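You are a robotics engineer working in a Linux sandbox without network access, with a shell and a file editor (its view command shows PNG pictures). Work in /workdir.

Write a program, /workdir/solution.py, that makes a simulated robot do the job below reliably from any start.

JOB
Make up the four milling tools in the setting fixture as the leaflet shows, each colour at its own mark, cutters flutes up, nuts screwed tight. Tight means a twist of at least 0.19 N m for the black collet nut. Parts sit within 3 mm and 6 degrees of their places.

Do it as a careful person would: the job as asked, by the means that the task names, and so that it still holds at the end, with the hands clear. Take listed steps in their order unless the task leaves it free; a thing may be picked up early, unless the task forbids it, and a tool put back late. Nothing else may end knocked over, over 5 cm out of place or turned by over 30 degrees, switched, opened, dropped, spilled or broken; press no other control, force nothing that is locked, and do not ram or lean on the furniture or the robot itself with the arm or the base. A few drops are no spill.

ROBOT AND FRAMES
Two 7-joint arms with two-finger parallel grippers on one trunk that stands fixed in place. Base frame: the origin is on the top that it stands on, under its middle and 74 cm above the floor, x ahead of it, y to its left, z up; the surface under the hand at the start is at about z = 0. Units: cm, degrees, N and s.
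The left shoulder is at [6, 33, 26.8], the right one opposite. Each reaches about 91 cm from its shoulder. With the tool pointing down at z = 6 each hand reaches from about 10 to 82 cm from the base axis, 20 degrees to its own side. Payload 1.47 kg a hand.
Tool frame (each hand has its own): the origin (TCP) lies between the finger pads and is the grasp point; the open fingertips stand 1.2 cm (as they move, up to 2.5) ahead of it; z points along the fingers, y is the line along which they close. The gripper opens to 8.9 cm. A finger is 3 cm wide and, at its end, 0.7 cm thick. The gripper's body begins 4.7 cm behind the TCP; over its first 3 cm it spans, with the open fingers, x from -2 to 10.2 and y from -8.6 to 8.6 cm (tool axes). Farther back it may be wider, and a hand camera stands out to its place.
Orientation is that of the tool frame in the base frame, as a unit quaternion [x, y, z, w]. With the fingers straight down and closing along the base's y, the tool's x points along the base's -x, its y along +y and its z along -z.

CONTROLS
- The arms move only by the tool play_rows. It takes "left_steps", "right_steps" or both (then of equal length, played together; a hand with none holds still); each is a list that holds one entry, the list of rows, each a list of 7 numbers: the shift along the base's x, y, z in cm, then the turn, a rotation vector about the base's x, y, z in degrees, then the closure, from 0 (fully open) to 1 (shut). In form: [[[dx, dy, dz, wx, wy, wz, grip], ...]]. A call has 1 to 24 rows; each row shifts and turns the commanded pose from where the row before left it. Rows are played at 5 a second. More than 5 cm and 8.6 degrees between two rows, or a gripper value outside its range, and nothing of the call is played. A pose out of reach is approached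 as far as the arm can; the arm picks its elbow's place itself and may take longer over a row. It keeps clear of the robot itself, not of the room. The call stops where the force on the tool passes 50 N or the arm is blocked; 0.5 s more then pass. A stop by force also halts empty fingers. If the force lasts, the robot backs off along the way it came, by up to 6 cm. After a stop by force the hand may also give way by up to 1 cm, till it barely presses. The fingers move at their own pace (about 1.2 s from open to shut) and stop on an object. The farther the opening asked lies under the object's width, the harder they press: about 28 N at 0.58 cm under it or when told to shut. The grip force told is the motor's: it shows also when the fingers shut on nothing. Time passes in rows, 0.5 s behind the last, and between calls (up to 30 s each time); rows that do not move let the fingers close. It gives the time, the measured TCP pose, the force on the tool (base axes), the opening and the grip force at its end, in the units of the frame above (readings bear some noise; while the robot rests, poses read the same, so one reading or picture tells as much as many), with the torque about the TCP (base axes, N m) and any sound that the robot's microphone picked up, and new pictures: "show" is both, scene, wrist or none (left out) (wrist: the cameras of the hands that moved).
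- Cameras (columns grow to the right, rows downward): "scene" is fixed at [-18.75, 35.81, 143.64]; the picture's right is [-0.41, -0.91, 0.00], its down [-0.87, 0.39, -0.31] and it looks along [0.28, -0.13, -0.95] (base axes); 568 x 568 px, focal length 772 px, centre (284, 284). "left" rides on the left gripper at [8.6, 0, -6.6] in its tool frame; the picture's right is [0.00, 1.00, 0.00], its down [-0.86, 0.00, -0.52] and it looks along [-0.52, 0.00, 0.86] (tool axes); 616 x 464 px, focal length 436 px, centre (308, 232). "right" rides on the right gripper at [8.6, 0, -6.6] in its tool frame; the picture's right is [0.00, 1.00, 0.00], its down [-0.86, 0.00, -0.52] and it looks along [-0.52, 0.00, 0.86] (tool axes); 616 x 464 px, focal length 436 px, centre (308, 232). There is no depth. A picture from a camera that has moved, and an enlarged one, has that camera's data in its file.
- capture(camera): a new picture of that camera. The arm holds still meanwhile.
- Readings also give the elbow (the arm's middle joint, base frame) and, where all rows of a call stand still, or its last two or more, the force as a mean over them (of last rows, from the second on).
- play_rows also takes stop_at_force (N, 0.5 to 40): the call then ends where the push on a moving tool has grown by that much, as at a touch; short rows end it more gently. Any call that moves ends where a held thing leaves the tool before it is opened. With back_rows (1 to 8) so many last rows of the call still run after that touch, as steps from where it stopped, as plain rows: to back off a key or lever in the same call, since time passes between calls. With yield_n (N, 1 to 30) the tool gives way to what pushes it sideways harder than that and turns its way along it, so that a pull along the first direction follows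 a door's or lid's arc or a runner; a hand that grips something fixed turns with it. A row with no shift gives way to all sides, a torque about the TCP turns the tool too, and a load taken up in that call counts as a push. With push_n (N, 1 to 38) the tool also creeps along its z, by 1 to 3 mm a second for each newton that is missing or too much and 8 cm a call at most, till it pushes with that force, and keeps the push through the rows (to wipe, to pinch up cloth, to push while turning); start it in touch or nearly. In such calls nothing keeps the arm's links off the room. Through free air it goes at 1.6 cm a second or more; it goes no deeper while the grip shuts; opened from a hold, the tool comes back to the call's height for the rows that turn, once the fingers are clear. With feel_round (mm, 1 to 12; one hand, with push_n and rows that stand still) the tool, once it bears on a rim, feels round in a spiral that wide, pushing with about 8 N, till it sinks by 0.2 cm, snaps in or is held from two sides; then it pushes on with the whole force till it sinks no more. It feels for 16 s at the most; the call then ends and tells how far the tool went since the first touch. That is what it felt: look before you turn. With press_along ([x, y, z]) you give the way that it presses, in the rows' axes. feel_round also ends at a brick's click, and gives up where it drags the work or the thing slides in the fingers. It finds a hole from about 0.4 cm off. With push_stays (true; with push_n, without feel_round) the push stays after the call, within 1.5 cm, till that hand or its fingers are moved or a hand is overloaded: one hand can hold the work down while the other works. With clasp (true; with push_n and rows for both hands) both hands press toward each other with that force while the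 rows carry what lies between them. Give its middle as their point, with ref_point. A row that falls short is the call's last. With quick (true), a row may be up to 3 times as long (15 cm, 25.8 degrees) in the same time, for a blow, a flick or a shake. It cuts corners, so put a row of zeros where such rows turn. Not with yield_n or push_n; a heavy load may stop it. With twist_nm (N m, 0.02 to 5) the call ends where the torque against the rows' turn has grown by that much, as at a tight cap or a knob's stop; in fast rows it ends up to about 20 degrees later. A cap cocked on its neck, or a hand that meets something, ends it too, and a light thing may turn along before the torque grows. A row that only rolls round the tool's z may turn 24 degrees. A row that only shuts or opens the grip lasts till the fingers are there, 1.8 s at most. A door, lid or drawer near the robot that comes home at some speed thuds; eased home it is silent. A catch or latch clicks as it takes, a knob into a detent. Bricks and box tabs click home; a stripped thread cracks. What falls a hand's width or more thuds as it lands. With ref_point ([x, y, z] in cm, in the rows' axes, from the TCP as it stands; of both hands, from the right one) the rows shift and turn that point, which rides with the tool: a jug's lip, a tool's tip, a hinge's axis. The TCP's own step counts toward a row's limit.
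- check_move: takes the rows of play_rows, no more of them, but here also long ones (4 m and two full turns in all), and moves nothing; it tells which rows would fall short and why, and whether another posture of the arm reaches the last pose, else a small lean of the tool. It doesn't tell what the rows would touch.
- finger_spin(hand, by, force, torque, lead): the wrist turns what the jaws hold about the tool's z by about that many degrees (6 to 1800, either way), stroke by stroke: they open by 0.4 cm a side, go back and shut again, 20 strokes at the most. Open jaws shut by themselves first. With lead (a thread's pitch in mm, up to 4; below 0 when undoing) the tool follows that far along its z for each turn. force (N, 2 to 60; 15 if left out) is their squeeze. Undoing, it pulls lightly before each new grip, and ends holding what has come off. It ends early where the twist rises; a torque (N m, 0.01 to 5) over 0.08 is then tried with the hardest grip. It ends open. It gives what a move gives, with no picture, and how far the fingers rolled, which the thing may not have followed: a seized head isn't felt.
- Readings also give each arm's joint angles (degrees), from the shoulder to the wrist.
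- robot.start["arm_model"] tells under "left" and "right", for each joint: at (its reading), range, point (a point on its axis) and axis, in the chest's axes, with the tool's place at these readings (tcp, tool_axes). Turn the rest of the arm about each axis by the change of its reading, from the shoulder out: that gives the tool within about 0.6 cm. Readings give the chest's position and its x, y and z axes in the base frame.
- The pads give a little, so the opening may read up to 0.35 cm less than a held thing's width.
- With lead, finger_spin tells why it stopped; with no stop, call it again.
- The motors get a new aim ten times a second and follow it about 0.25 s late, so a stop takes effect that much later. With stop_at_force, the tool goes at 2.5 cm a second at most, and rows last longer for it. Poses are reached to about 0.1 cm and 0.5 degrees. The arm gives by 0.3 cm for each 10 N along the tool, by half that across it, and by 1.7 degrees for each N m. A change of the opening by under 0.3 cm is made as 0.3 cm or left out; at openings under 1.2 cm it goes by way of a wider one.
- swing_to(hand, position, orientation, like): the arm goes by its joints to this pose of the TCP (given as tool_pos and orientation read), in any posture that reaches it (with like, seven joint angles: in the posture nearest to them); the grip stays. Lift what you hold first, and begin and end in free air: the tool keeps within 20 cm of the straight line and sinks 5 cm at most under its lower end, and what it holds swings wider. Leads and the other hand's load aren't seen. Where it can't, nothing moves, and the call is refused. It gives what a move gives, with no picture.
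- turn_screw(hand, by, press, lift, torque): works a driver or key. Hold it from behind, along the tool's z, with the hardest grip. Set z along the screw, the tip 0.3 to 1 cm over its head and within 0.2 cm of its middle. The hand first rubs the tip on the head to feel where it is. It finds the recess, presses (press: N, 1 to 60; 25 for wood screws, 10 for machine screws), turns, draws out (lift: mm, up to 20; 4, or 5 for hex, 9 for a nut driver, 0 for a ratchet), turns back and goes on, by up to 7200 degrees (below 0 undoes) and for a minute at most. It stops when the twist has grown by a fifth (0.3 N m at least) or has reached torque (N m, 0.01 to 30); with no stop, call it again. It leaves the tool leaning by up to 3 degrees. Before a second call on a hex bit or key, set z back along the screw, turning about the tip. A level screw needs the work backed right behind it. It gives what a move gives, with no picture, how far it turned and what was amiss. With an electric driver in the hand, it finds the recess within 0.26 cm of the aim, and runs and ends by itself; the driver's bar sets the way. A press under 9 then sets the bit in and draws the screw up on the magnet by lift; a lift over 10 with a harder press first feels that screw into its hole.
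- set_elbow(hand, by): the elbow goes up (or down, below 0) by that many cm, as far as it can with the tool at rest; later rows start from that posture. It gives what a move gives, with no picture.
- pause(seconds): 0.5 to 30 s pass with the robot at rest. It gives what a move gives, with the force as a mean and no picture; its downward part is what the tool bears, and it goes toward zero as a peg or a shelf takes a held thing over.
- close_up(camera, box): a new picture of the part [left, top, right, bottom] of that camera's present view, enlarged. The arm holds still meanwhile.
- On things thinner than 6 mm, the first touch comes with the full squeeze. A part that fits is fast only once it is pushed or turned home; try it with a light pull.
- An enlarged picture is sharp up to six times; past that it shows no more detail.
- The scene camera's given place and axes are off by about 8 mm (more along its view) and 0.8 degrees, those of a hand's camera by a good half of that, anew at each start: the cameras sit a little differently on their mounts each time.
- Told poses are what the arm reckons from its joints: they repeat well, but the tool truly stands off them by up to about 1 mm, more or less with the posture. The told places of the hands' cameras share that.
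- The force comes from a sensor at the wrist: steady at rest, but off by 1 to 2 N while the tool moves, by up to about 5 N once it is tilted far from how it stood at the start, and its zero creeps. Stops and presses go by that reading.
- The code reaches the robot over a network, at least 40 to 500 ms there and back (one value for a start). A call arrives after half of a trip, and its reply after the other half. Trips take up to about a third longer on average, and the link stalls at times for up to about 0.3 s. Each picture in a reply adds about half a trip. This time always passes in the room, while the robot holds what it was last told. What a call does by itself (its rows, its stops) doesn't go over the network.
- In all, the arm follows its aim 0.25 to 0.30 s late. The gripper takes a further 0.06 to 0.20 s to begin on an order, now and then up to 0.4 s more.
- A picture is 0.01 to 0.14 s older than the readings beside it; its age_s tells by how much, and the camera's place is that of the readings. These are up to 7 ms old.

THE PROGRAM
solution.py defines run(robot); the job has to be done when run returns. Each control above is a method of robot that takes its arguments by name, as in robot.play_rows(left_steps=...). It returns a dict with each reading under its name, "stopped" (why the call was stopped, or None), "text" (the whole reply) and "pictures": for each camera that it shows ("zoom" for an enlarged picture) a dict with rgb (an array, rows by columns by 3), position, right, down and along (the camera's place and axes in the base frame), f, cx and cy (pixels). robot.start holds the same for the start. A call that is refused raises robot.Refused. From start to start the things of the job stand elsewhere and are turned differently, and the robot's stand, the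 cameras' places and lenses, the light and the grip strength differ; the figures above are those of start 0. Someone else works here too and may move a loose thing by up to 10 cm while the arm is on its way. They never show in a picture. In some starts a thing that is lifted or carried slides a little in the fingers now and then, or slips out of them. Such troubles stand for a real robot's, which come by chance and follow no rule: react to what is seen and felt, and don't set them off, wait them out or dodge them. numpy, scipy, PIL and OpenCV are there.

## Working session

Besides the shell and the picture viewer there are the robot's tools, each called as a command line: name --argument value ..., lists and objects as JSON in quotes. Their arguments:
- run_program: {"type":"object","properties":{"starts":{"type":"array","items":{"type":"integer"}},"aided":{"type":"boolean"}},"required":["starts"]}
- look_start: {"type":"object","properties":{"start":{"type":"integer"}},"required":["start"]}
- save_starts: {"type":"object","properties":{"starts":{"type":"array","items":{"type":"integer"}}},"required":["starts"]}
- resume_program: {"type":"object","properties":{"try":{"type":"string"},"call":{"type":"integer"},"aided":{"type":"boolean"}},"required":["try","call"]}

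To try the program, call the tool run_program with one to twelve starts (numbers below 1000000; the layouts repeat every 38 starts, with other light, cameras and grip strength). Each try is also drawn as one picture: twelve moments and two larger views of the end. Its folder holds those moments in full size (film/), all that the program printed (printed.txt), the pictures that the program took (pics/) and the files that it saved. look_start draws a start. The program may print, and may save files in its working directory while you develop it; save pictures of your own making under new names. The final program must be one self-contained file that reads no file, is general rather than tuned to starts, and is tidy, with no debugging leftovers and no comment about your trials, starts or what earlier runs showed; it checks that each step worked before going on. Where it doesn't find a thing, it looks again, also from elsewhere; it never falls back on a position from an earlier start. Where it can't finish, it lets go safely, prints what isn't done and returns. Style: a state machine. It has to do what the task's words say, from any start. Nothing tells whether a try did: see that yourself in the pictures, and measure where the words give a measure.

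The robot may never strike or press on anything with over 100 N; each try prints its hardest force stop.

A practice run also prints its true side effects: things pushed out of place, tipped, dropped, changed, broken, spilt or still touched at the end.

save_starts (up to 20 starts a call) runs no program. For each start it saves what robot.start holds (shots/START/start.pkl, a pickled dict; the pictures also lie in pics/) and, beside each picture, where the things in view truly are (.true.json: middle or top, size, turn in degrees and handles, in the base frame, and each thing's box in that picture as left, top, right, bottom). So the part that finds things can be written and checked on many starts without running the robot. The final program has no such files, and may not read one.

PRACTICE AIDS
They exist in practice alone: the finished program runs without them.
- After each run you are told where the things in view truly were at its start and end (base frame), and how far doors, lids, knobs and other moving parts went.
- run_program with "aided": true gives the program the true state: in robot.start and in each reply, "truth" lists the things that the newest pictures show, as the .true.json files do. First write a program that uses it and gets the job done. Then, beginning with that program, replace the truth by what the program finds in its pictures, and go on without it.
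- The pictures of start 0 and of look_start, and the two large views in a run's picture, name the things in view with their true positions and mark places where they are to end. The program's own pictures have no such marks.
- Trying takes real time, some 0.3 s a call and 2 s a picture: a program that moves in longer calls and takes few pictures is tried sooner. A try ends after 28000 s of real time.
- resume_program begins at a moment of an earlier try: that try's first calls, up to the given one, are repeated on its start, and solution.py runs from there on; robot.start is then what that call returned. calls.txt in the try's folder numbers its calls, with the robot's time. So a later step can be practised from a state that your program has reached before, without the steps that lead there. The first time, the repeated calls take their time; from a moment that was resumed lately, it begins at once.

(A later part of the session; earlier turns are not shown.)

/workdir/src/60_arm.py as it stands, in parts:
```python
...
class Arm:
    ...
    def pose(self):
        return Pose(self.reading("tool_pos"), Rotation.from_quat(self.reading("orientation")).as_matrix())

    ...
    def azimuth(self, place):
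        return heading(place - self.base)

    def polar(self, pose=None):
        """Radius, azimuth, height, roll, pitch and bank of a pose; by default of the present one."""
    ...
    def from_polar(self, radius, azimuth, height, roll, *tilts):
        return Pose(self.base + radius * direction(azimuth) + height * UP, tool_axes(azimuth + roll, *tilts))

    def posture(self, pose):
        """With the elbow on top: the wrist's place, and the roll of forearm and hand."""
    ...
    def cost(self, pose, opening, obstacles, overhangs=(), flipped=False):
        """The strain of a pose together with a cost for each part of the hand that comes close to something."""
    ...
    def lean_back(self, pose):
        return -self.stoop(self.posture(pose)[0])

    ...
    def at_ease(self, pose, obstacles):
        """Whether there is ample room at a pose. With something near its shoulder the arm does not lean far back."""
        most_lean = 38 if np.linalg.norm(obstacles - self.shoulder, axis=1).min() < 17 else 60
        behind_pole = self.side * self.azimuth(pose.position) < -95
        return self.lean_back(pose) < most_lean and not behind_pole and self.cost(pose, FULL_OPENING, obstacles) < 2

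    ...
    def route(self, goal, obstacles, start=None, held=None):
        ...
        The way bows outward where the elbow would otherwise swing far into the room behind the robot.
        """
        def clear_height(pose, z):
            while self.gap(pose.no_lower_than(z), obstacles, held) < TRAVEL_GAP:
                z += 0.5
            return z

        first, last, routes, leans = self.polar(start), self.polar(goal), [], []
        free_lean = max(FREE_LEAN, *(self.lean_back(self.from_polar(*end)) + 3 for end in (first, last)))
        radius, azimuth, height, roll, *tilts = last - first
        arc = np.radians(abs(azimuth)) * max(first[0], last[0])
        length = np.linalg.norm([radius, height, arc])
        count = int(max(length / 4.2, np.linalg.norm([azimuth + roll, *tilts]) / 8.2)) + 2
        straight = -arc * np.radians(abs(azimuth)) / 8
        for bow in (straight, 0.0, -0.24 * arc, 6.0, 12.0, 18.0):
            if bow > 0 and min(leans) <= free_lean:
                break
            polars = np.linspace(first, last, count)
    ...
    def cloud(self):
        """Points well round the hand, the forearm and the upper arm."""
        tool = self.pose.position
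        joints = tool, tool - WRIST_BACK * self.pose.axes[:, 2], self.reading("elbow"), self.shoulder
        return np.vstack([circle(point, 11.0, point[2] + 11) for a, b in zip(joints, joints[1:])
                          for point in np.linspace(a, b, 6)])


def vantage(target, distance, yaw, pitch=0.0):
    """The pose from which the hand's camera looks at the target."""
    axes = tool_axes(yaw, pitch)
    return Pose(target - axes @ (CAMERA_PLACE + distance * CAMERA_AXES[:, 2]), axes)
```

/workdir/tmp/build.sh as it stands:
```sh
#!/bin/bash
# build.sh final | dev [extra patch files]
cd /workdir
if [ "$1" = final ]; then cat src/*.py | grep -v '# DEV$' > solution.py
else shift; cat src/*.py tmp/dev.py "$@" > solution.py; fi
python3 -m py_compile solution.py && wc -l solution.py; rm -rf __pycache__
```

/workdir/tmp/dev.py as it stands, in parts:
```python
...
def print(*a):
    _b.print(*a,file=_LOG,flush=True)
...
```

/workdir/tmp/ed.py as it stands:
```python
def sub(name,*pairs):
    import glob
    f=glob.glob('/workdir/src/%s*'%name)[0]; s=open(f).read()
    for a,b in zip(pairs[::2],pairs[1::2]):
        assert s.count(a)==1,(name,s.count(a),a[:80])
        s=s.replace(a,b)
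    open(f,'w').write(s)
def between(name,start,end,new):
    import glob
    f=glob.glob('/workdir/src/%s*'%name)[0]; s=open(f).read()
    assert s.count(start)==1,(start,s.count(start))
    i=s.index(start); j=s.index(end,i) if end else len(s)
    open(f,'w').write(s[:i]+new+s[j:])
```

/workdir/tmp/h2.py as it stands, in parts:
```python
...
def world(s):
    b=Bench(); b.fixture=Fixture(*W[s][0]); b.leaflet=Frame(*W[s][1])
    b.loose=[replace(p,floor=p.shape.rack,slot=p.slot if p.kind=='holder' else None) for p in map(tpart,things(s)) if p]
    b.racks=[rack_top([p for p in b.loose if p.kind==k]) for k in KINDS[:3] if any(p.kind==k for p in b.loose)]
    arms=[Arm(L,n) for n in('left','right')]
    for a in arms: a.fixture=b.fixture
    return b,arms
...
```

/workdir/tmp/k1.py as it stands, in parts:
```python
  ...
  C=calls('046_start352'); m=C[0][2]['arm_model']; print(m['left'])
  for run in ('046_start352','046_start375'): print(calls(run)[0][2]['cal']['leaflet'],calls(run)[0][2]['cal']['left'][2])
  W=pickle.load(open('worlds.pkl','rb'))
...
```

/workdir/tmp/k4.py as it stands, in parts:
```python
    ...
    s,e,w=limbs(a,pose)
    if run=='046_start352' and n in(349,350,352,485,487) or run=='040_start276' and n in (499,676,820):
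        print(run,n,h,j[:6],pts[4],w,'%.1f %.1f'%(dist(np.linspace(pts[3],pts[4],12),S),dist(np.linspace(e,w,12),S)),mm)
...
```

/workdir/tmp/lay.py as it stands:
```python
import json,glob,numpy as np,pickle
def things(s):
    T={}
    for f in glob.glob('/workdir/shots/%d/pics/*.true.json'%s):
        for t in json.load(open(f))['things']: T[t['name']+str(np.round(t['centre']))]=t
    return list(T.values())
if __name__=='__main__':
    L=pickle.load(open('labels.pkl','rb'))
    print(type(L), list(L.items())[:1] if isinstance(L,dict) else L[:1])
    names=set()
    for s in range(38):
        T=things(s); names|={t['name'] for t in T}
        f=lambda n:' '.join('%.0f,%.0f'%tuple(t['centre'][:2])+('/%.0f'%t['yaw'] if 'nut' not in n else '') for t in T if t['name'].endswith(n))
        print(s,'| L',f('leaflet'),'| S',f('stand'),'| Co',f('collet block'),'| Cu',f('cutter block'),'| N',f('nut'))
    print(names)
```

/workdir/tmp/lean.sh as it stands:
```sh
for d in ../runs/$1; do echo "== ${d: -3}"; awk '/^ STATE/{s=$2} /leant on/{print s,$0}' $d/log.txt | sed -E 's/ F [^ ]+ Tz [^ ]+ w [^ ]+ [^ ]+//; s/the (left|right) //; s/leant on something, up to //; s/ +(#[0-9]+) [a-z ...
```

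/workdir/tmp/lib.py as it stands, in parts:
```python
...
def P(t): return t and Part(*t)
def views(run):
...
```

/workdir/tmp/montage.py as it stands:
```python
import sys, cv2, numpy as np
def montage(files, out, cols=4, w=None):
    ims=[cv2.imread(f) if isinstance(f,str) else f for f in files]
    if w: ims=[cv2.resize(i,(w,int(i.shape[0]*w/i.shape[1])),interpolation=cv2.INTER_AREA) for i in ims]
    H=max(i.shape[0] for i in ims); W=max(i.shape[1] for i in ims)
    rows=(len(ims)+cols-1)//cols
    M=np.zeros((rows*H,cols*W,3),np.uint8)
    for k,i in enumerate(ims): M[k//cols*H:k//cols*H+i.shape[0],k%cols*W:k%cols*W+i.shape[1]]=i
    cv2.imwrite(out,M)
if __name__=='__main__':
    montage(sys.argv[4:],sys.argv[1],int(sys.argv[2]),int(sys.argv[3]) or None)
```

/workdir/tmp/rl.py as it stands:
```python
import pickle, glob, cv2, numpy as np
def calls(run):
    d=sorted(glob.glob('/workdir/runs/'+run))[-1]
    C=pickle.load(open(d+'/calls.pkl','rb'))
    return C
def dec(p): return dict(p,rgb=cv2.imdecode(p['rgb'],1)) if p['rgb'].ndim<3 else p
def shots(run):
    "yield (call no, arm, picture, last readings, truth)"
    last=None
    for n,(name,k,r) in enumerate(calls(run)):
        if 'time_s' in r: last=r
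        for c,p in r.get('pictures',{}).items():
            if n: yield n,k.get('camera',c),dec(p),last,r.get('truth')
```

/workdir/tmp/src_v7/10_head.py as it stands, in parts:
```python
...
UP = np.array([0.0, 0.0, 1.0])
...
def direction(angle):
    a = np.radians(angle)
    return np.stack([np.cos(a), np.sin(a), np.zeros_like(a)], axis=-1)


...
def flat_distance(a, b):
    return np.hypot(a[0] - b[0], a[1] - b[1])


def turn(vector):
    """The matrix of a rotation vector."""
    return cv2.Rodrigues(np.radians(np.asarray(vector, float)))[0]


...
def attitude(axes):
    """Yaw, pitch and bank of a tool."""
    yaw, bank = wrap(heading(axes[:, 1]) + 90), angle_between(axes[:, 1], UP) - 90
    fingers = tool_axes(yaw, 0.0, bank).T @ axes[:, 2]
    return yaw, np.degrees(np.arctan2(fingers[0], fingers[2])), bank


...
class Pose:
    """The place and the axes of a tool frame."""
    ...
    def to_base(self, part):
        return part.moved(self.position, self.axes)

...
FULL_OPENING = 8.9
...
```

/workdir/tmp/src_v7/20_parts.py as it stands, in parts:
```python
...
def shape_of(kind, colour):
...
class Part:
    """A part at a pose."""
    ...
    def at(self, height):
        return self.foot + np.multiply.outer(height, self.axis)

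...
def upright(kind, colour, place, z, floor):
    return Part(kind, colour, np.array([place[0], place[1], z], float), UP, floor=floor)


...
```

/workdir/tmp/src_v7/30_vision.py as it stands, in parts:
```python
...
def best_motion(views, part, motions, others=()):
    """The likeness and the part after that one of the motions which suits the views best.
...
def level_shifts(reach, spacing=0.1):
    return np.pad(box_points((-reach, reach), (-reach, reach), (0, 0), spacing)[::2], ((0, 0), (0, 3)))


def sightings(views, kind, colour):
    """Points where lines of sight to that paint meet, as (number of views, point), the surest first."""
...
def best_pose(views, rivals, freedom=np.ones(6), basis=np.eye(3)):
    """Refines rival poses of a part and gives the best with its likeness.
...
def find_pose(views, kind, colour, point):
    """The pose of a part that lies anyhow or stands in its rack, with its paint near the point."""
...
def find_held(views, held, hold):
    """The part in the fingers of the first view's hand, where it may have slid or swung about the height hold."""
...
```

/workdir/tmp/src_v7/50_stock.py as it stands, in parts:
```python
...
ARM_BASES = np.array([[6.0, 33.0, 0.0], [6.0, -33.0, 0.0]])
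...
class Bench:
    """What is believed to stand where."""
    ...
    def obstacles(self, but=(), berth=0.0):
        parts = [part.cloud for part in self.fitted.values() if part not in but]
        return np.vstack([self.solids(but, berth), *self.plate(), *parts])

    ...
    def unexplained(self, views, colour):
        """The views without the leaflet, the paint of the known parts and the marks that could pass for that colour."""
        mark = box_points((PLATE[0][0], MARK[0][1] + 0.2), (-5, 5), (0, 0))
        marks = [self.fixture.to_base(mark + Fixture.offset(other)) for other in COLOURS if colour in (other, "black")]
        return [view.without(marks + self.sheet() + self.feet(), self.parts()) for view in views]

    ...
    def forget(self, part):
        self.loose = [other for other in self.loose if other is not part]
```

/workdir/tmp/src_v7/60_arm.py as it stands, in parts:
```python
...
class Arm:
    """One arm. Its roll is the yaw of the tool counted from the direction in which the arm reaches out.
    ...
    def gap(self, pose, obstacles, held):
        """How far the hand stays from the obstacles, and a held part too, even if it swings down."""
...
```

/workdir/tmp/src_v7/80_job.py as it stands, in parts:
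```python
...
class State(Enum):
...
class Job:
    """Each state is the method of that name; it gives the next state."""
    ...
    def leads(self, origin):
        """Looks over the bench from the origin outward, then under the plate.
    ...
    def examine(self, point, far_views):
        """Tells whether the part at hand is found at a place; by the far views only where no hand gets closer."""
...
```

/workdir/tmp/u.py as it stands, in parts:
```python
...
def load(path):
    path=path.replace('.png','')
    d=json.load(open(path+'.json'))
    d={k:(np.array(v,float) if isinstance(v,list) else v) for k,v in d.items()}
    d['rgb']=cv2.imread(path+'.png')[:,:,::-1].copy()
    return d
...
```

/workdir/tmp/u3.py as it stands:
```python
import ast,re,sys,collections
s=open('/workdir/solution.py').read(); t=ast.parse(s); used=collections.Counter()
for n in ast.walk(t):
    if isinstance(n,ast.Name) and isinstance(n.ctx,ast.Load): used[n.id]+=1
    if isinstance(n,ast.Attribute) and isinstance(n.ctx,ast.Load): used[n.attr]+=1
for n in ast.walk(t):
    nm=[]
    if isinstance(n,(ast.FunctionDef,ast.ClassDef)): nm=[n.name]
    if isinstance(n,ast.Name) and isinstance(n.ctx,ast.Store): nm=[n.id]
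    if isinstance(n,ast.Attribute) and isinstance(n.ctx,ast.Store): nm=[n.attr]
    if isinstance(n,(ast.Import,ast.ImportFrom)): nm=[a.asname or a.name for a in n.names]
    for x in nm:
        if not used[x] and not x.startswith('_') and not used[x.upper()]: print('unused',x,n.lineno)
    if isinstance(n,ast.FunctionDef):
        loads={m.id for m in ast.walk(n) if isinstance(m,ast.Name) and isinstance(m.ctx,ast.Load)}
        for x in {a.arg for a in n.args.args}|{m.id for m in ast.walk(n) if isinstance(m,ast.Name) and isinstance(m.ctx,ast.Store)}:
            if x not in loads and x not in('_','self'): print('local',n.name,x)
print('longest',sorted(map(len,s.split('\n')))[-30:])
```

```bash
cd /workdir/tmp; python3 - <<'E'
from ed import *
sub('60','''        free_lean = max(FREE_LEAN, *(self.lean_back(self.from_polar(*end)) + 3 for end in (first, last)))
''','''        end_lean = max(self.lean_back(self.from_polar(*end)) for end in (first, last))
        free_lean = np.inf if self.flipped else max(FREE_LEAN, end_lean + 3)
''')
E
cat > x8.py <<'E'
from lib import *
import sys
class L: latest={'chest position':[0,0,26.8]}
A={n:Arm(L,n) for n in('left','right')}
R=[]
for d in sorted(glob.glob('../runs/0[345]*/calls.pkl')):
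    run=d.split('/')[2]
    if int(run.split('start')[1])%38 not in(10,33) or run.startswith('054'): continue
    C=calls(run); last=C[0][2]
    for n,(name,k,r) in enumerate(C):
        if name=='play_rows' and 'time_s' in r and 'ctx' in r:
            h='left' if 'left_steps' in k else 'right'; a=A[h]
            p=Pose(np.array(last[h+'_tool_pos']),Rotation.from_quat(last[h+'_orientation']).as_matrix())
            for row in k[h+'_steps'][0]: p=Pose(p.position+row[:3],turn(np.array(row[3:6]))@p.axes)
            w=a.posture(p)[0]
            R.append(dict(run=run,n=n,st=(r['ctx']['state'] or [''])[-1],h=h,p=(p.position,p.axes),w=w,lean=a.lean_back(p),waz=a.side*a.azimuth(w),wr=flat_distance(w,a.base),j=r[h+'_joint angles'],el=r[h+'_elbow'],hit=('%s upper arm leant'%h) in r['text'],look=k.get('show')=='wrist',helper=r['ctx']['arm']!=h,pol=a.polar(p)))
        if 'time_s' in r: last=r
pickle.dump(R,open('l.pkl','wb'))
for x in R:
    if x['st']=='inspect' and x['helper'] and x['look']: print(x['run'][9:],x['n'],x['h'][0],'HIT' if x['hit'] else '   ','lean %.0f waz %.0f wr %.0f roll %.0f'%(x['lean'],x['waz'],x['wr'],x['pol'][3]),np.round(x['j'][:3]),np.round(x['el']))
E
python3 x8.py | sort -k3,3 | head -70
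```

```text
261 218 l     lean -26 waz -8 wr 47 roll 41 [ 2. 16.  7.] [19. 32. 54.]
261 220 l     lean -5 waz 4 wr 37 roll 64 [-4. -6.  0.] [ 8. 33. 56.]
276 533 l     lean 40 waz -10 wr 15 roll 131 [-62. -70.  31.] [-4.  9. 41.]
276 535 l     lean 13 waz -5 wr 29 roll 95 [-68. -42.  48.] [ 3. 16. 51.]
352 516 l     lean 14 waz -37 wr 28 roll 138 [-25. -37.  42.] [-5. 24. 53.]
352 535 l     lean 13 waz -37 wr 28 roll 138 [-21. -34.  40.] [-5. 25. 53.]
352 550 l     lean 14 waz -37 wr 28 roll 138 [-20. -34.  40.] [-5. 26. 53.]
352 69 l     lean 27 waz -26 wr 21 roll 135 [-57. -66.  39.] [-5. 10. 42.]
352 701 l     lean 38 waz -10 wr 15 roll 131 [-48. -59.  26.] [-7. 15. 46.]
352 704 l     lean 38 waz -78 wr 15 roll -131 [ 52. -50.  14.] [-7. 47. 49.]
352 72 l     lean 2 waz -84 wr 34 roll -99 [ 14. -26.  56.] [-5. 31. 54.]
375 388 l     lean 27 waz -77 wr 21 roll -135 [ 18. -53.  37.] [-15.  36.  48.]
375 391 l HIT lean 27 waz -25 wr 21 roll 135 [-82. -82.  35.] [ 5.  4. 35.]
466 205 l     lean 14 waz -78 wr 28 roll -137 [  7. -45.  49.] [-13.  31.  50.]
466 208 l HIT lean 14 waz -36 wr 28 roll 137 [-72. -78.  43.] [ 1.  5. 37.]
466 341 l     lean 14 waz -37 wr 28 roll 138 [-58. -61.  47.] [-4. 11. 44.]
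466 344 l     lean -11 waz -29 wr 40 roll 102 [-80. -40.  75.] [ 8. 15. 50.]
489 131 l HIT lean 14 waz -37 wr 28 roll 138 [-57. -56.  43.] [-3. 13. 46.]
489 134 l     lean 15 waz -77 wr 28 roll -138 [ 31. -33.  36.] [-6. 37. 54.]
489 137 l     lean -10 waz -30 wr 40 roll 102 [-76. -40.  76.] [ 7. 14. 50.]
489 222 l     lean -37 waz -20 wr 52 roll 43 [-15.  39.  64.] [27. 34. 48.]
489 224 l     lean -13 waz -11 wr 41 roll 67 [-59.   8.  76.] [13. 35. 56.]
489 277 l     lean -4 waz 3 wr 37 roll 64 [-40.  -8.  33.] [ 8. 31. 56.]
489 279 l     lean 20 waz 12 wr 25 roll 91 [-46. -35.  25.] [-1. 22. 54.]
489 601 l     lean 14 waz -37 wr 28 roll 138 [-29. -39.  44.] [-6. 22. 52.]
489 604 l     lean 14 waz -78 wr 28 roll -138 [ 38. -29.  30.] [-4. 37. 55.]
489 700 l     lean -26 waz -22 wr 47 roll 70 [-18.  24.  58.] [21. 33. 52.]
489 703 l     lean 1 waz -19 wr 34 roll 99 [-41. -19.  49.] [ 4. 26. 56.]
603 107 l     lean -25 waz -23 wr 47 roll 70 [-21.  23.  58.] [21. 34. 53.]
603 109 l     lean 2 waz -19 wr 34 roll 99 [-41. -20.  50.] [ 3. 25. 56.]
618 142 l     lean -37 waz -20 wr 52 roll 43 [-7. 34. 48.] [25. 32. 49.]
618 144 l     lean -13 waz -11 wr 42 roll 67 [-31.   3.  44.] [13. 33. 56.]
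276 708 r     lean 19 waz -78 wr 25 roll 90 [ 45. -33.  23.] [ -4. -40.  54.]
276 711 r     lean 46 waz 11 wr 11 roll -127 [-40. -58.  11.] [-10. -18.  47.]
276 768 r     lean -26 waz -22 wr 47 roll -70 [ 5. 17. 22.] [ 19. -30.  53.]
276 867 r     lean 14 waz -36 wr 28 roll -138 [-54. -57.  48.] [ -4. -12.  46.]
276 870 r     lean 14 waz -78 wr 28 roll 138 [ 32. -31.  34.] [ -5. -37.  54.]
314 186 r     lean 14 waz -37 wr 28 roll -138 [-21. -36.  42.] [ -6. -25.  53.]
314 188 r     lean -10 waz -30 wr 40 roll -102 [-24.   0.  54.] [ 11. -30.  56.]
352 164 r     lean 28 waz -77 wr 21 roll 135 [ 33. -47.  30.] [-11. -41.  50.]
352 167 r HIT lean 28 waz -25 wr 21 roll -135 [-63. -72.  40.] [-3. -8. 40.]
352 296 r     lean 12 waz -5 wr 29 roll -95 [-54. -34.  42.] [  1. -20.  53.]
352 298 r     lean -13 waz -11 wr 42 roll -67 [-53.   7.  68.] [ 13. -34.  56.]
352 344 r     lean 2 waz -19 wr 34 roll -99 [-66. -37.  60.] [  4. -17.  52.]
352 346 r     lean -25 waz -22 wr 47 roll -70 [-108.  -33.  104.] [ 16. -18.  51.]
352 354 r     lean 2 waz -19 wr 34 roll -99 [-72. -43.  60.] [  5. -14.  50.]
352 356 r     lean -25 waz -22 wr 47 roll -70 [-106.  -37.   97.] [ 16. -17.  50.]
352 364 r     lean 2 waz -19 wr 34 roll -99 [-76. -48.  60.] [  6. -12.  48.]
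352 366 r     lean -25 waz -23 wr 47 roll -70 [-105.  -42.   91.] [ 16. -16.  49.]
352 374 r     lean 2 waz -19 wr 34 roll -99 [-81. -54.  58.] [  7. -11.  46.]
352 376 r     lean -25 waz -22 wr 47 roll -70 [-107.  -47.   86.] [ 17. -14.  47.]
352 384 r HIT lean 2 waz -19 wr 34 roll -99 [-87. -61.  55.] [ 9. -9. 44.]
352 386 r HIT lean -25 waz -23 wr 47 roll -70 [-107.  -53.   77.] [ 18. -13.  45.]
352 397 r     lean 2 waz -19 wr 34 roll -99 [-53. -26.  56.] [  3. -22.  54.]
352 399 r     lean -25 waz -22 wr 47 roll -70 [-27.  29.  70.] [ 22. -36.  51.]
352 434 r     lean 27 waz -77 wr 21 roll 135 [ 32. -46.  30.] [-11. -40.  50.]
352 437 r     lean 27 waz -25 wr 21 roll -135 [-74. -77.  37.] [ 1. -6. 37.]
352 780 r     lean 14 waz -78 wr 28 roll 138 [ 28. -32.  36.] [ -6. -36.  54.]
352 82 r     lean -25 waz -22 wr 47 roll -70 [-26.  27.  68.] [ 22. -35.  52.]
352 85 r     lean 27 waz -77 wr 21 roll 135 [-16.  68. 141.] [ 32. -37.  42.]
375 156 r     lean 12 waz -5 wr 29 roll -95 [-52. -33.  42.] [  1. -21.  53.]
375 262 r     lean 14 waz -37 wr 28 roll -138 [-44. -52.  50.] [ -6. -16.  48.]
375 265 r     lean -10 waz -30 wr 40 roll -102 [-71. -27.  82.] [  7. -20.  53.]
375 461 r     lean 14 waz -37 wr 28 roll -138 [-36. -45.  47.] [ -6. -19.  50.]
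375 463 r     lean -10 waz -30 wr 40 roll -102 [-66. -11.  88.] [  9. -26.  56.]
375 505 r     lean 19 waz 12 wr 25 roll -90 [-52. -34.  26.] [  0. -22.  54.]
375 508 r     lean 19 waz -78 wr 24 roll 90 [ 27. -39.  34.] [ -9. -37.  52.]
375 840 r     lean 27 waz -78 wr 21 roll 135 [ 66. -37.   8.] [ -0. -45.  53.]
375 843 r     lean 27 waz -25 wr 21 roll -135 [  0. -39.  16.] [ -8. -32.  53.]
489 358 r     lean 20 waz 12 wr 24 roll -90 [-25. -31.   9.] [ -3. -28.  55.]
```

```bash
cd /workdir; cat > tmp/p_look.py <<'E'
# dev only: searches for the parts nearest the bases without moving them
def choose(s):
    for p in sorted(s.bench.loose,key=lambda p:flat_distance(ARM_BASES.T,p.foot).min())[:4]:
        s.kind,s.colour=p.kind,'red' if p.kind=='nut' else p.colour
        s.bench.forget(p); n=len(s.bench.loose)
        ok=any(s.examine(*lead) for lead in s.leads(p.middle+5*UP))
        print('sought',p,ok,ok and np.linalg.norm(s.bench.loose[-1].foot-p.foot).round(2))
    return State.FINISH
Job.choose=choose
Job.report=lambda s:None
E
tmp/build.sh dev tmp/p_look.py
```

```text
2336 solution.py
```

run_program --starts '[618,641,643]' --aided true

```text
start 618: the program ran to its end; ended at 228 s after 93 calls; force stops 0; side effects: none; picture: runs/059_start618/film.png
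truly, at the start (base frame, cm): red tool holder middle [37.2, -41.8, 6.8], turned 130.0 degrees; red collet middle [33.4, 37.7, 2.3], turned 95.0 degrees; red milling cutter middle [22.7, 45.7, 4.8], turned 74.0 degrees; yellow tool holder middle [45.9, -39.5, 6.8], turned 65.0 degrees; yellow collet middle [32.6, 48.4, 2.3], turned 95.0 degrees; yellow milling cutter middle [19.7, 35.3, 4.8], turned 74.0 degrees; green tool holder middle [34.9, -33.1, 6.8], turned 175.0 degrees; green collet middle [33.8, 32.3, 2.3], turned 95.0 degrees; green milling cutter middle [21.2, 40.5, 4.8], turned 74.0 degrees; blue tool holder middle [43.6, -30.8, 6.8], turned 115.0 degrees; blue collet middle [33.0, 43.1, 2.3], turned 95.0 degrees; blue milling cutter middle [18.2, 30.1, 4.8], turned 74.0 degrees; black collet nut middle [50.1, 12.4, 1.3], turned -115.0 degrees; black collet nut middle [48.1, 21.6, 1.3], turned -72.0 degrees; black collet nut middle [43.3, 28.0, 1.3], turned -89.0 degrees; black collet nut middle [49.9, 43.6, 1.3], turned -91.0 degrees
truly, at the end (base frame, cm): red tool holder middle [37.2, -41.8, 6.8], turned 130.0 degrees; red collet middle [33.4, 37.7, 2.3], turned 95.0 degrees; red milling cutter middle [22.7, 45.7, 4.8], turned 74.0 degrees; yellow tool holder middle [45.9, -39.5, 6.8], turned 65.0 degrees; yellow collet middle [32.6, 48.4, 2.3], turned 95.0 degrees; yellow milling cutter middle [19.7, 35.3, 4.8], turned 74.0 degrees; green tool holder middle [34.9, -33.1, 6.8], turned 175.0 degrees; green collet middle [33.8, 32.3, 2.3], turned 95.0 degrees; green milling cutter middle [21.2, 40.5, 4.8], turned 74.0 degrees; blue tool holder middle [43.6, -30.8, 6.8], turned 115.0 degrees; blue collet middle [33.0, 43.1, 2.3], turned 95.0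 degrees; blue milling cutter middle [18.2, 30.1, 4.8], turned 74.0 degrees; black collet nut middle [50.1, 12.4, 1.3], turned -115.0 degrees; black collet nut middle [48.1, 21.6, 1.3], turned -72.0 degrees; black collet nut middle [43.3, 28.0, 1.3], turned -89.0 degrees; black collet nut middle [49.9, 43.6, 1.3], turned -91.0 degrees
sought blue cutter True 9.42
sought yellow cutter True 0.02
sought green cutter True 0.11
sought red cutter True 0.16
REAL 170 CPU 18

start 641: the program ran to its end; ended at 374 s after 142 calls; force stops 0; side effects: none; picture: runs/059_start641/film.png
truly, at the start (base frame, cm): red tool holder middle [31.2, -40.5, 6.8], turned 78.0 degrees; red collet middle [35.0, 34.6, 2.3], turned 92.0 degrees; red milling cutter middle [24.8, 46.3, 4.8], turned 87.0 degrees; yellow tool holder middle [38.4, -45.9, 6.8], turned 13.0 degrees; yellow collet middle [34.6, 45.4, 2.3], turned 92.0 degrees; yellow milling cutter middle [24.2, 35.5, 4.8], turned 87.0 degrees; green tool holder middle [36.5, -33.3, 6.8], turned 123.0 degrees; green collet middle [35.2, 29.2, 2.3], turned 92.0 degrees; green milling cutter middle [24.5, 40.9, 4.8], turned 87.0 degrees; blue tool holder middle [43.8, -38.6, 6.8], turned 63.0 degrees; blue collet middle [34.8, 40.0, 2.3], turned 92.0 degrees; blue milling cutter middle [23.8, 30.1, 4.8], turned 87.0 degrees; black collet nut middle [52.9, 11.6, 1.3], turned -109.0 degrees; black collet nut middle [46.5, 27.7, 1.3], turned -54.0 degrees; black collet nut middle [41.5, 39.3, 1.3], turned -89.0 degrees; black collet nut middle [54.2, 44.0, 1.3], turned -116.0 degrees
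truly, at the end (base frame, cm): red tool holder middle [31.2, -40.5, 6.8], turned 78.0 degrees; red collet middle [35.0, 34.6, 2.3], turned 92.0 degrees; red milling cutter middle [24.8, 46.3, 4.8], turned 87.0 degrees; yellow tool holder middle [38.4, -45.9, 6.8], turned 13.0 degrees; yellow collet middle [34.6, 45.4, 2.3], turned 92.0 degrees; yellow milling cutter middle [24.2, 35.5, 4.8], turned 87.0 degrees; green tool holder middle [36.5, -33.3, 6.8], turned 123.0 degrees; green collet middle [35.2, 29.2, 2.3], turned 92.0 degrees; green milling cutter middle [24.5, 40.9, 4.8], turned 87.0 degrees; blue tool holder middle [43.8, -38.6, 6.8], turned 63.0 degrees; blue collet middle [34.8, 40.0, 2.3], turned 92.0 degrees; blue milling cutter middle [23.8, 30.1, 4.8], turned 87.0 degrees; black collet nut middle [52.9, 11.6, 1.3], turned -109.0 degrees; black collet nut middle [46.5, 27.7, 1.3], turned -54.0 degrees; black collet nut middle [41.5, 39.3, 1.3], turned -89.0 degrees; black collet nut middle [54.2, 44.0, 1.3], turned -116.0 degrees
sought blue cutter True 0.01
sought yellow cutter True 0.06
sought green cutter True 0.04
sought red cutter True 0.08
REAL 282 CPU 48

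start 643: the program ran to its end; ended at 202 s after 79 calls; force stops 0; side effects: none; picture: runs/059_start643/film.png
truly, at the start (base frame, cm): red tool holder middle [39.6, 56.9, 6.8], turned -77.0 degrees; red collet middle [28.2, -10.4, 2.3], turned -92.0 degrees; red milling cutter middle [41.6, -24.8, 4.8], turned -90.0 degrees; yellow tool holder middle [30.7, 58.7, 6.8], turned -142.0 degrees; yellow collet middle [27.9, -21.2, 2.3], turned -92.0 degrees; yellow milling cutter middle [41.6, -14.0, 4.8], turned -90.0 degrees; green tool holder middle [37.7, 48.1, 6.8], turned -32.0 degrees; green collet middle [28.4, -5.0, 2.3], turned -92.0 degrees; green milling cutter middle [41.6, -19.4, 4.8], turned -90.0 degrees; blue tool holder middle [28.9, 49.9, 6.8], turned -92.0 degrees; blue collet middle [28.0, -15.8, 2.3], turned -92.0 degrees; blue milling cutter middle [41.6, -8.6, 4.8], turned -90.0 degrees; black collet nut middle [10.0, -6.5, 1.3], turned 90.0 degrees; black collet nut middle [21.1, -10.0, 1.3], turned 88.0 degrees; black collet nut middle [8.2, -21.1, 1.3], turned 74.0 degrees; black collet nut middle [19.8, -26.1, 1.3], turned 111.0 degrees
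truly, at the end (base frame, cm): red tool holder middle [39.6, 56.9, 6.8], turned -77.0 degrees; red collet middle [28.2, -10.4, 2.3], turned -92.0 degrees; red milling cutter middle [41.6, -24.8, 4.8], turned -90.0 degrees; yellow collet middle [27.9, -21.2, 2.3], turned -92.0 degrees; yellow milling cutter middle [41.6, -14.0, 4.8], turned -90.0 degrees; green tool holder middle [37.7, 48.1, 6.8], turned -32.0 degrees; green collet middle [28.4, -5.0, 2.3], turned -92.0 degrees; green milling cutter middle [41.6, -19.4, 4.8], turned -90.0 degrees; blue collet middle [28.0, -15.8, 2.3], turned -92.0 degrees; blue milling cutter middle [41.6, -8.6, 4.8], turned -90.0 degrees; black collet nut middle [10.0, -6.5, 1.3], turned 90.0 degrees; black collet nut middle [21.1, -10.0, 1.3], turned 88.0 degrees; black collet nut middle [8.2, -21.1, 1.3], turned 74.0 degrees; black collet nut middle [19.8, -26.1, 1.3], turned 111.0 degrees; holder stand middle [34.2, 53.4, 3.9], turned -102.0 degrees
sought black nut True 0.16
sought black nut True 0.08
sought yellow collet True 0.1
sought black nut True 0.04
REAL 150 CPU 18
```

```bash
cd /workdir; tmp/build.sh final; grep -H "leant\|blocked" runs/059*/log.txt | sed 's/ F .* j / j /; s/runs\///; s/\/log.txt//' | cut -c1-200; cd tmp; python3 x6.py d.pkl '059*'; python3 u3.py
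```

```text
2254 solution.py
059_start618:  #53 21 r 137.4 28.23,29.94,30.99 yp 39.7,9.5 j -75,-57,98,53,57,94,10 the right upper arm leant on something, up to 6 N
059_start618:  #55 10 r 140.3 29.21,21.63,31.16 yp -25.7,10.3 j -66,-59,85,66,53,102,66 the right upper arm leant on something, up to 4 N
059_start618:  #75 13 l 188.9 22.43,40.33,21.35 yp 166.6,22.2 j -83,-77,51,151,28,101,103 the left upper arm leant on something, up to 23 N
059_start641:  #122 13 l 335.5 25.82,40.47,21.19 yp 163.1,21.9 j -86,-74,56,147,31,99,102 the left upper arm leant on something, up to 9 N
('choose', False) 21 max 52 >55:0 >62:0 >70:0 >78:0 transit>62: 0
[]
unused run 2247
longest [117, 117, 117, 117, 117, 117, 117, 117, 118, 118, 118, 118, 118, 118, 118, 118, 118, 118, 119, 119, 119, 119, 119, 120, 120, 120, 120, 120, 120, 120]
```

```bash
cd /workdir/tmp; grep "examine blue cutter" ../runs/059_start618/log.txt; python3 - <<'E'
from ed import *
between('30','def find_pose(','def find_held(','''def find_pose(views, kind, colour, point):
    """The pose of a part that lies anyhow or stands in its rack, with its paint near the point."""
    shape = shape_of(kind, colour)
    paint = np.mean(shape.painted)
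    axes = [turn(tilt * direction(yaw)) @ UP
            for tilt, count in ((0, 1), (28, 6), (56, 12), (85, 20), (115, 12), (180, 1))
            for yaw in np.arange(count) * 360 / count]
    alike, fallen = best_pose(views, [Part(kind, colour, point + lift * UP - paint * axis, axis)
                                      for axis in axes
                                      for lift in ((-0.8, 0.0, 0.8, 1.6) if abs(axis[2]) > 0.99 else (0.0,))])
    as_stored, stored = best_motion(views, upright(kind, colour, point, shape.stored, shape.rack), level_shifts(0.9))
    in_line = abs(fallen.axis[2]) > 0.96 and np.linalg.norm(fallen.at(paint) - stored.at(paint)) < 0.4
    return stored if shape.rack and (in_line or as_stored > alike - 0.02) else fallen


''')
E
cat > x9.py <<'E'
from h2 import *
import builtins,lib
X=[x for x in views('059_start618') if x['n'] in(53,55)]
x=X[-1]; b=Bench(); b.fixture=x['fixture']; b.leaflet=x['leaflet']; b.loose=list(x['loose']); bl=b.unexplained([y['view'] for y in X],'blue')
pt=[q for a,q in sightings(bl,'cutter','blue') if flat_distance(q,np.array([18,30,0]))<3][0]
bp=lib.best_pose
def spy(*a,**k):
    r=bp(*a,**k); builtins.print('free',r[0],r[1].at(4.65),r[1].tilt); return r
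lib.best_pose=spy
f=find_pose(bl,'cutter','blue',pt); builtins.print(f.foot,f.tilt,best_motion(bl,f,np.zeros((1,6)))[0])
builtins.print('cramped',[(s,a.name[0]) for s in sorted(W) for b,arms in [world(s)] for a in arms if np.linalg.norm(b.obstacles()-a.shoulder,axis=1).min()<17])
builtins.print([(s,[np.linalg.norm(b.obstacles()-a.shoulder,axis=1).min().round(1) for a in arms]) for s in (10,33) for b,arms in [world(s)]])
# helper's choices at recorded inspections
for run in ('046_start352','046_start375','052_start466','052_start489'):
    C=calls(run); b,arms=world(int(run[9:])%38); o=[]; prev=None
    for n,(name,k,r) in enumerate(C):
        st=(r.get('ctx',{}).get('state') or [''])[-1]
        if st=='inspect' and prev!='inspect':
            L.latest=last; arm,helper=arms if r['ctx']['arm']=='left' else arms[::-1]
            h=P(r['ctx']['held']); t=arm.pose.to_base(h).at(h.shape.hold/2); near=np.vstack([b.obstacles(),arm.cloud()])
            o.append(helper.name[0]+str([helper.side*q for q in range(-150,151,30) if helper.at_ease(vantage(t,36,helper.azimuth(t)+q,-20),near)]).replace(' ',''))
        if 'ctx' in r: prev=st
        if 'time_s' in r: last=r
    builtins.print(run,*sorted(set(o)))
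E
python3 x9.py; python3 - <<'E'
import pickle,numpy as np
R=pickle.load(open('/workdir/tmp/l.pkl','rb'))
for lo,hi in((-200,-125),(-125,-60),(-60,60),(60,100),(100,115),(115,125),(125,133),(133,200)):
    X=[x for x in R if x['look'] and x['st'] in('search','inspect','survey','calibrate_arm','release') and lo<(1 if x['h']=='left' else -1)*x['pol'][3]<=hi]
    print(lo,hi,len(X),'hits',sum(x['hit'] for x in X),'elbow low',sum(x['el'][2]<43 for x in X),'survey',sum(x['st'] in('survey','calibrate_arm') for x in X))
E
```

```text
 examine blue cutter [18.19 30.18  6.22] 177 [0.69 0.65]
free 0.6665776739192708 [18.16 30.19  5.57] 177.46372023282683
[18.11 30.16  0.8 ] 0.0 0.6278083011452252
cramped [(10, 'l'), (10, 'r'), (33, 'l'), (33, 'r')]
[(10, [np.float64(10.9), np.float64(13.9)]), (33, [np.float64(12.1), np.float64(12.1)])]
046_start352 l[-150,90,120,150] l[150] l[] r[120,90,60] r[150,-150] r[150,120,-120,-150] r[150,120,-150] r[150,120,90]
046_start375 l[-150,-120,90,120,150] r[120,90,60,-120] r[120] r[150,120,-150] r[150,120,90,-120,-150]
052_start466 l[-150,120,150] l[120,150]
052_start489 l[-150,120,150] l[-60,60,90,120] l[60,90,120] l[90,120] r[120,90,60,-60] r[150,120,-150] r[150,120,90,-120,-150] r[150,120,90] r[150,120]
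-200 -125 69 hits 0 elbow low 4 survey 0
-125 -60 391 hits 1 elbow low 5 survey 48
-60 60 1026 hits 4 elbow low 24 survey 96
60 100 244 hits 5 elbow low 20 survey 24
100 115 173 hits 1 elbow low 6 survey 24
115 125 18 hits 0 elbow low 1 survey 0
125 133 9 hits 0 elbow low 1 survey 0
133 200 57 hits 4 elbow low 16 survey 0
```

```bash
cd /workdir/tmp; grep -n "at_ease" ../src/*.py | cut -c1-120; python3 - <<'E'
from ed import *
between('60','    def at_ease(','    def gap(','''    def at_ease(self, pose, obstacles):
        """Whether there is ample room at a pose. With something near the shoulder the elbow has to stay up."""
        cramped = np.linalg.norm(obstacles - self.shoulder, axis=1).min() < 17
        most_lean, most_roll = (38, 130) if cramped else (60, np.inf)
        elbow_up = self.lean_back(pose) < most_lean and self.side * self.polar(pose)[3] < most_roll
        behind_pole = self.side * self.azimuth(pose.position) < -95
        return elbow_up and not behind_pole and self.cost(pose, FULL_OPENING, obstacles) < 2

''')
E
cd ..; sed -i 's/\[:4\]:/[:6]:/' tmp/p_look.py; tmp/build.sh dev tmp/p_look.py
```

```text
../src/60_arm.py:144:    def at_ease(self, pose, obstacles):
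../src/80_job.py:84:            if wanted and arm.at_ease(pose, near) and arm.can_follow(thinned(arm.route(pose, wide)))
2340 solution.py
```

run_program --starts '[618,641]' --aided true

```text
start 618: the program ran to its end; ended at 286 s after 124 calls; force stops 0; side effects: none; picture: runs/060_start618/film.png
truly, at the start (base frame, cm): red tool holder middle [37.2, -41.8, 6.8], turned 130.0 degrees; red collet middle [33.4, 37.7, 2.3], turned 95.0 degrees; red milling cutter middle [22.7, 45.7, 4.8], turned 74.0 degrees; yellow tool holder middle [45.9, -39.5, 6.8], turned 65.0 degrees; yellow collet middle [32.6, 48.4, 2.3], turned 95.0 degrees; yellow milling cutter middle [19.7, 35.3, 4.8], turned 74.0 degrees; green tool holder middle [34.9, -33.1, 6.8], turned 175.0 degrees; green collet middle [33.8, 32.3, 2.3], turned 95.0 degrees; green milling cutter middle [21.2, 40.5, 4.8], turned 74.0 degrees; blue tool holder middle [43.6, -30.8, 6.8], turned 115.0 degrees; blue collet middle [33.0, 43.1, 2.3], turned 95.0 degrees; blue milling cutter middle [18.2, 30.1, 4.8], turned 74.0 degrees; black collet nut middle [50.1, 12.4, 1.3], turned -115.0 degrees; black collet nut middle [48.1, 21.6, 1.3], turned -72.0 degrees; black collet nut middle [43.3, 28.0, 1.3], turned -89.0 degrees; black collet nut middle [49.9, 43.6, 1.3], turned -91.0 degrees
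truly, at the end (base frame, cm): red tool holder middle [37.2, -41.8, 6.8], turned 130.0 degrees; red collet middle [33.4, 37.7, 2.3], turned 95.0 degrees; red milling cutter middle [22.7, 45.7, 4.8], turned 74.0 degrees; yellow tool holder middle [45.9, -39.5, 6.8], turned 65.0 degrees; yellow collet middle [32.6, 48.4, 2.3], turned 95.0 degrees; yellow milling cutter middle [19.7, 35.3, 4.8], turned 74.0 degrees; green tool holder middle [34.9, -33.1, 6.8], turned 175.0 degrees; green collet middle [33.8, 32.3, 2.3], turned 95.0 degrees; green milling cutter middle [21.2, 40.5, 4.8], turned 74.0 degrees; blue tool holder middle [43.6, -30.8, 6.8], turned 115.0 degrees; blue collet middle [33.0, 43.1, 2.3], turned 95.0 degrees; blue milling cutter middle [18.2, 30.1, 4.8], turned 74.0 degrees; black collet nut middle [50.1, 12.4, 1.3], turned -115.0 degrees; black collet nut middle [48.1, 21.6, 1.3], turned -72.0 degrees; black collet nut middle [43.3, 28.0, 1.3], turned -89.0 degrees; black collet nut middle [49.9, 43.6, 1.3], turned -91.0 degrees
sought yellow cutter True 0.04
sought green cutter True 0.09
sought red cutter True 0.13
sought red collet True 0.02
sought green collet True 0.07
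REAL 194 CPU 27

start 641: the program ran to its end; ended at 586 s after 232 calls; force stops 0; side effects: none; picture: runs/060_start641/film.png
truly, at the start (base frame, cm): red tool holder middle [31.2, -40.5, 6.8], turned 78.0 degrees; red collet middle [35.0, 34.6, 2.3], turned 92.0 degrees; red milling cutter middle [24.8, 46.3, 4.8], turned 87.0 degrees; yellow tool holder middle [38.4, -45.9, 6.8], turned 13.0 degrees; yellow collet middle [34.6, 45.4, 2.3], turned 92.0 degrees; yellow milling cutter middle [24.2, 35.5, 4.8], turned 87.0 degrees; green tool holder middle [36.5, -33.3, 6.8], turned 123.0 degrees; green collet middle [35.2, 29.2, 2.3], turned 92.0 degrees; green milling cutter middle [24.5, 40.9, 4.8], turned 87.0 degrees; blue tool holder middle [43.8, -38.6, 6.8], turned 63.0 degrees; blue collet middle [34.8, 40.0, 2.3], turned 92.0 degrees; blue milling cutter middle [23.8, 30.1, 4.8], turned 87.0 degrees; black collet nut middle [52.9, 11.6, 1.3], turned -109.0 degrees; black collet nut middle [46.5, 27.7, 1.3], turned -54.0 degrees; black collet nut middle [41.5, 39.3, 1.3], turned -89.0 degrees; black collet nut middle [54.2, 44.0, 1.3], turned -116.0 degrees
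truly, at the end (base frame, cm): red tool holder middle [31.2, -40.5, 6.8], turned 78.0 degrees; red collet middle [35.0, 34.6, 2.3], turned 92.0 degrees; red milling cutter middle [24.8, 46.3, 4.8], turned 87.0 degrees; yellow tool holder middle [38.4, -45.9, 6.8], turned 13.0 degrees; yellow collet middle [34.6, 45.4, 2.3], turned 92.0 degrees; yellow milling cutter middle [24.2, 35.5, 4.8], turned 87.0 degrees; green tool holder middle [36.5, -33.3, 6.8], turned 123.0 degrees; green collet middle [35.2, 29.2, 2.3], turned 92.0 degrees; green milling cutter middle [24.5, 40.9, 4.8], turned 87.0 degrees; blue tool holder middle [43.8, -38.6, 6.8], turned 63.0 degrees; blue collet middle [34.8, 40.0, 2.3], turned 92.0 degrees; blue milling cutter middle [23.8, 30.1, 4.8], turned 87.0 degrees; black collet nut middle [52.9, 11.6, 1.3], turned -109.0 degrees; black collet nut middle [46.5, 27.7, 1.3], turned -54.0 degrees; black collet nut middle [41.5, 39.3, 1.3], turned -89.0 degrees; black collet nut middle [54.2, 44.0, 1.3], turned -116.0 degrees
sought yellow cutter True 0.1
sought green cutter True 0.11
sought red cutter True 0.12
sought red holder True 0.07
sought red collet True 0.05
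REAL 453 CPU 102
```

```bash
cd /workdir; tmp/build.sh final; grep -H "leant\|blocked\|sought" runs/060*/log.txt | sed 's/ F .* j / j /; s/runs\///; s/\/log.txt//' | cut -c1-200; cd tmp; python3 u3.py
```

```text
2258 solution.py
060_start618:sought blue cutter True 0.12
060_start618:sought yellow cutter True 0.04
060_start618:sought green cutter True 0.09
060_start618:sought red cutter True 0.13
060_start618:sought red collet True 0.02
060_start618:sought green collet True 0.07
060_start641:sought blue cutter True 0.01
060_start641:  #147 12 l 388.2 33.19,32.89,17.51 yp 110.9,-0.0 j -72,-76,56,153,54,92,61 the left upper arm leant on something, up to 17 N
060_start641:  #154 22 l 410.1 34.42,26.98,17.97 yp 44.9,21.2 j -39,-78,60,160,49,69,25 the left upper arm leant on something, up to 40 N stopped in row 19 (left hand): the arm was blocked (upper arm 
060_start641:sought yellow cutter True 0.1
060_start641:sought green cutter True 0.11
060_start641:sought red cutter True 0.12
060_start641:sought red holder True 0.07
060_start641:sought red collet True 0.05
unused run 2251
longest [117, 117, 117, 117, 117, 117, 117, 117, 118, 118, 118, 118, 118, 118, 118, 118, 118, 118, 119, 119, 119, 119, 119, 120, 120, 120, 120, 120, 120, 120]
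```

```bash
cd /workdir/tmp; python3 - <<'E'
from lib import *
C=calls('060_start641')
for n,(name,k,r) in enumerate(C):
    if 118<=n<=165 and 'time_s' in r:
        h=k.get('hand') or ('left' if 'left_steps' in k else 'right')
        if h=='left': print(n,name[:4],np.round(r[h+'_tool_pos']),np.round(attitude(Rotation.from_quat(r[h+'_orientation']).as_matrix())[:2]),np.round(r[h+'_joint angles']),np.round(r[h+'_elbow']),k.get('show',''),'HIT'*('leant' in r['text']))
E
grep -n "leads\|examine\|sought" ../runs/060_start641/log.txt | cut -c1-150 | head -30
```

```text
118 play [32. 33. 31.] [-48.   0.] [-31. -49.  20. 139.  15.  88. -66.] [-9. 22. 50.] wrist 
120 play [35. 40. 31.] [-3.  0.] [-48. -40.  24. 134.  16.  84. -34.] [-2. 20. 52.] wrist 
122 play [32. 48. 31.] [47. -0.] [-66. -40.  25. 134.  16.  84.  -1.] [ 2. 18. 52.] wrist 
124 play [24. 51. 31.] [92. -0.] [-80. -50.  23. 139.  17.  89.  26.] [ 5. 14. 49.] wrist 
125 play [25. 66. 38.] [30.  0.] [-72. -18.   9. 110.   3.  88. -33.] [ 6. 29. 56.] none 
128 play [30. 52. 31.] [12. 10.] [-60. -45.  13. 142.  16.  75. -42.] [-2. 18. 51.] wrist 
130 play [23. 58. 31.] [82. 10.] [-86. -48.  24. 141.  16.  75.  10.] [ 7. 14. 50.] wrist 
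132 play [48. 33. 31.] [89. 10.] [-87. -50.  65. 113.  35.  88.  58.] [10. 12. 47.] wrist 
134 play [55. 28. 31.] [24. 10.] [-84. -31.  75. 108.  28.  72.   9.] [10. 19. 53.] wrist 
136 play [54. 19. 31.] [-46.  10.] [-65. -15.  71. 109.  22.  69. -46.] [ 8. 26. 56.] wrist 
138 play [45. 18. 31.] [-111.   10.] [ -43.  -19.   50.  114.   24.   81. -109.] [ 4. 26. 56.] wrist 
139 play [25. 66. 38.] [30.  0.] [-92. -21.  26. 110.   9.  89. -39.] [ 8. 27. 56.] none 
141 play [32. 25. 17.] [-129.   -0.] [ -22.  -47.   38.  157.   29.   66. -136.] [-10.  23.  50.] wrist 
143 play [38. 25. 18.] [-49.   0.] [-49. -44.  57. 146.  39.  68. -68.] [-3. 16. 50.] wrist 
145 play [39. 31. 18.] [31. -0.] [-68. -55.  62. 145.  48.  76.  -6.] [ 2. 10. 46.] wrist 
147 play [33. 33. 18.] [111.  -0.] [-72. -76.  56. 153.  54.  92.  61.] [ 2.  5. 36.] wrist HIT
148 play [25. 66. 38.] [30.  0.] [-85. -20.  20. 111.   7.  88. -37.] [ 7. 28. 56.] none 
150 play [36. 29. 18.] [-149.   22.] [ -24.  -14.   22.  138.   15.   77. -159.] [ 4. 30. 56.] wrist 
152 play [35. 30. 18.] [-89.  22.] [ -33.  -34.   22.  154.   36.   68. -121.] [-3. 25. 54.] wrist 
154 play [34. 27. 18.] [45. 21.] [-39. -78.  60. 160.  49.  69.  25.] [-13.  12.  35.] wrist HIT
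155 play [25. 66. 38.] [30.  0.] [-70. -18.   8. 111.   2.  88. -32.] [ 5. 29. 56.] none 
157 play [31. 26. 15.] [-127.    0.] [  -3.  -41.   21.  164.   16.   57. -124.] [-10.  30.  52.] wrist 
159 play [37. 26. 15.] [-48.  -0.] [-26. -30.  39. 153.  23.  54. -53.] [-3. 25. 54.] wrist 
161 play [38. 32. 15.] [33.  0.] [-48. -36.  49. 153.  32.  57.   9.] [-1. 20. 52.] wrist 
163 play [32. 34. 15.] [113.   0.] [-55. -60.  51. 161.  45.  73.  73.] [-4. 11. 44.] wrist 
164 play [25. 66. 38.] [30. -0.] [-61. -18.   1. 110.   0.  88. -30.] [ 4. 29. 56.] none 
56: leads [24. 30. 10.]
63: leads [22. 25.  8.] 1.9@24,30,5 1.9@24,30,5
77: examine blue cutter [23.75 30.26  4.8 ] 0 [0.65 0.36]
78: examine blue cutter [23.75 30.26  4.8 ] 0 [0.65 0.36]
81: examine blue cutter [23.75 30.26  4.8 ] 0 [0.65 0.36]
84: examine blue cutter [23.84 30.17  4.8 ] 0 [0.65 0.37 0.33]
89: examine blue cutter [23.8  30.16  4.8 ] 0 [0.69 0.68 0.64 0.35 0.29]
90:sought blue cutter True 0.01
92: leads [24. 36. 10.]
99: leads [22. 25.  8.] 1.9@24,36,5 1.9@24,36,5 1.9@24,41,3 1.9@24,41,3 1.7@25,40,6 1.7@24,40,6 1.7@25,41,4
112: examine yellow cutter [24.45 40.99  5.18] 177 [0.5  0.41 0.37 0.36 0.3 ]
114: examine yellow cutter [24.45 40.99  5.18] 177 [0.5  0.41 0.37 0.36 0.3 ]
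115: examine yellow cutter [24.45 40.99  5.18] 177 [0.5  0.41 0.37 0.36 0.3 ]
116: examine yellow cutter [24.45 40.99  5.18] 177 [0.5  0.41 0.37 0.36 0.3 ]
122: examine yellow cutter [24.22 40.43  3.45] 19 [0.51 0.04]
126: examine yellow cutter [24.4  40.85  4.8 ] 0 [0.54 0.26 0.25]
135: examine yellow cutter [24.46 40.95  4.8 ] 0 [0.41 0.39 0.35 0.32 0.31 0.27 0.26]
150: examine yellow cutter [24.63 40.89  3.58] 4 [0.47 0.45 0.37 0.35 0.35]
152: examine yellow cutter [24.63 40.89  3.58] 4 [0.47 0.45 0.37 0.35 0.35]
153: examine yellow cutter [24.63 40.89  3.58] 4 [0.47 0.45 0.37 0.35 0.35]
154: examine yellow cutter [24.63 40.89  3.58] 4 [0.47 0.45 0.37 0.35 0.35]
161: leads [22. 50.  8.] 1.9@24,36,5 1.9@24,36,5 1.7@25,41,6 1.7@25,41,6 1.6@25,41,4
171: leads [48. 25.  8.] 2.8@24,36,5 2.7@24,36,5 2.7@24,36,5 2.4@35,28,2 2.1@35,29,2 2.1@37,29,3 2.0@37,29,3 2.0@35,28,4
182: examine yellow cutter [35.6  27.83  1.51] 31 [0.55 0.06 0.06 0.03]
190: examine yellow cutter [35.6  27.88  1.57] 31 [ 0.56  0.05  0.02  0.02  0.01 -0.05]
199: examine yellow cutter [35.95 28.77  2.08] 40 [ 0.44 -0.03 -0.05 -0.08]
207: examine yellow cutter [35.05 28.64  1.98] 10 [ 0.34  0.32 -0.02 -0.03 -0.06 -0.08 -0.13]
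213: examine yellow cutter [24.18 35.49  4.8 ] 0 [0.77 0.74]
214:sought yellow cutter True 0.1
216: leads [24. 41. 10.]
```

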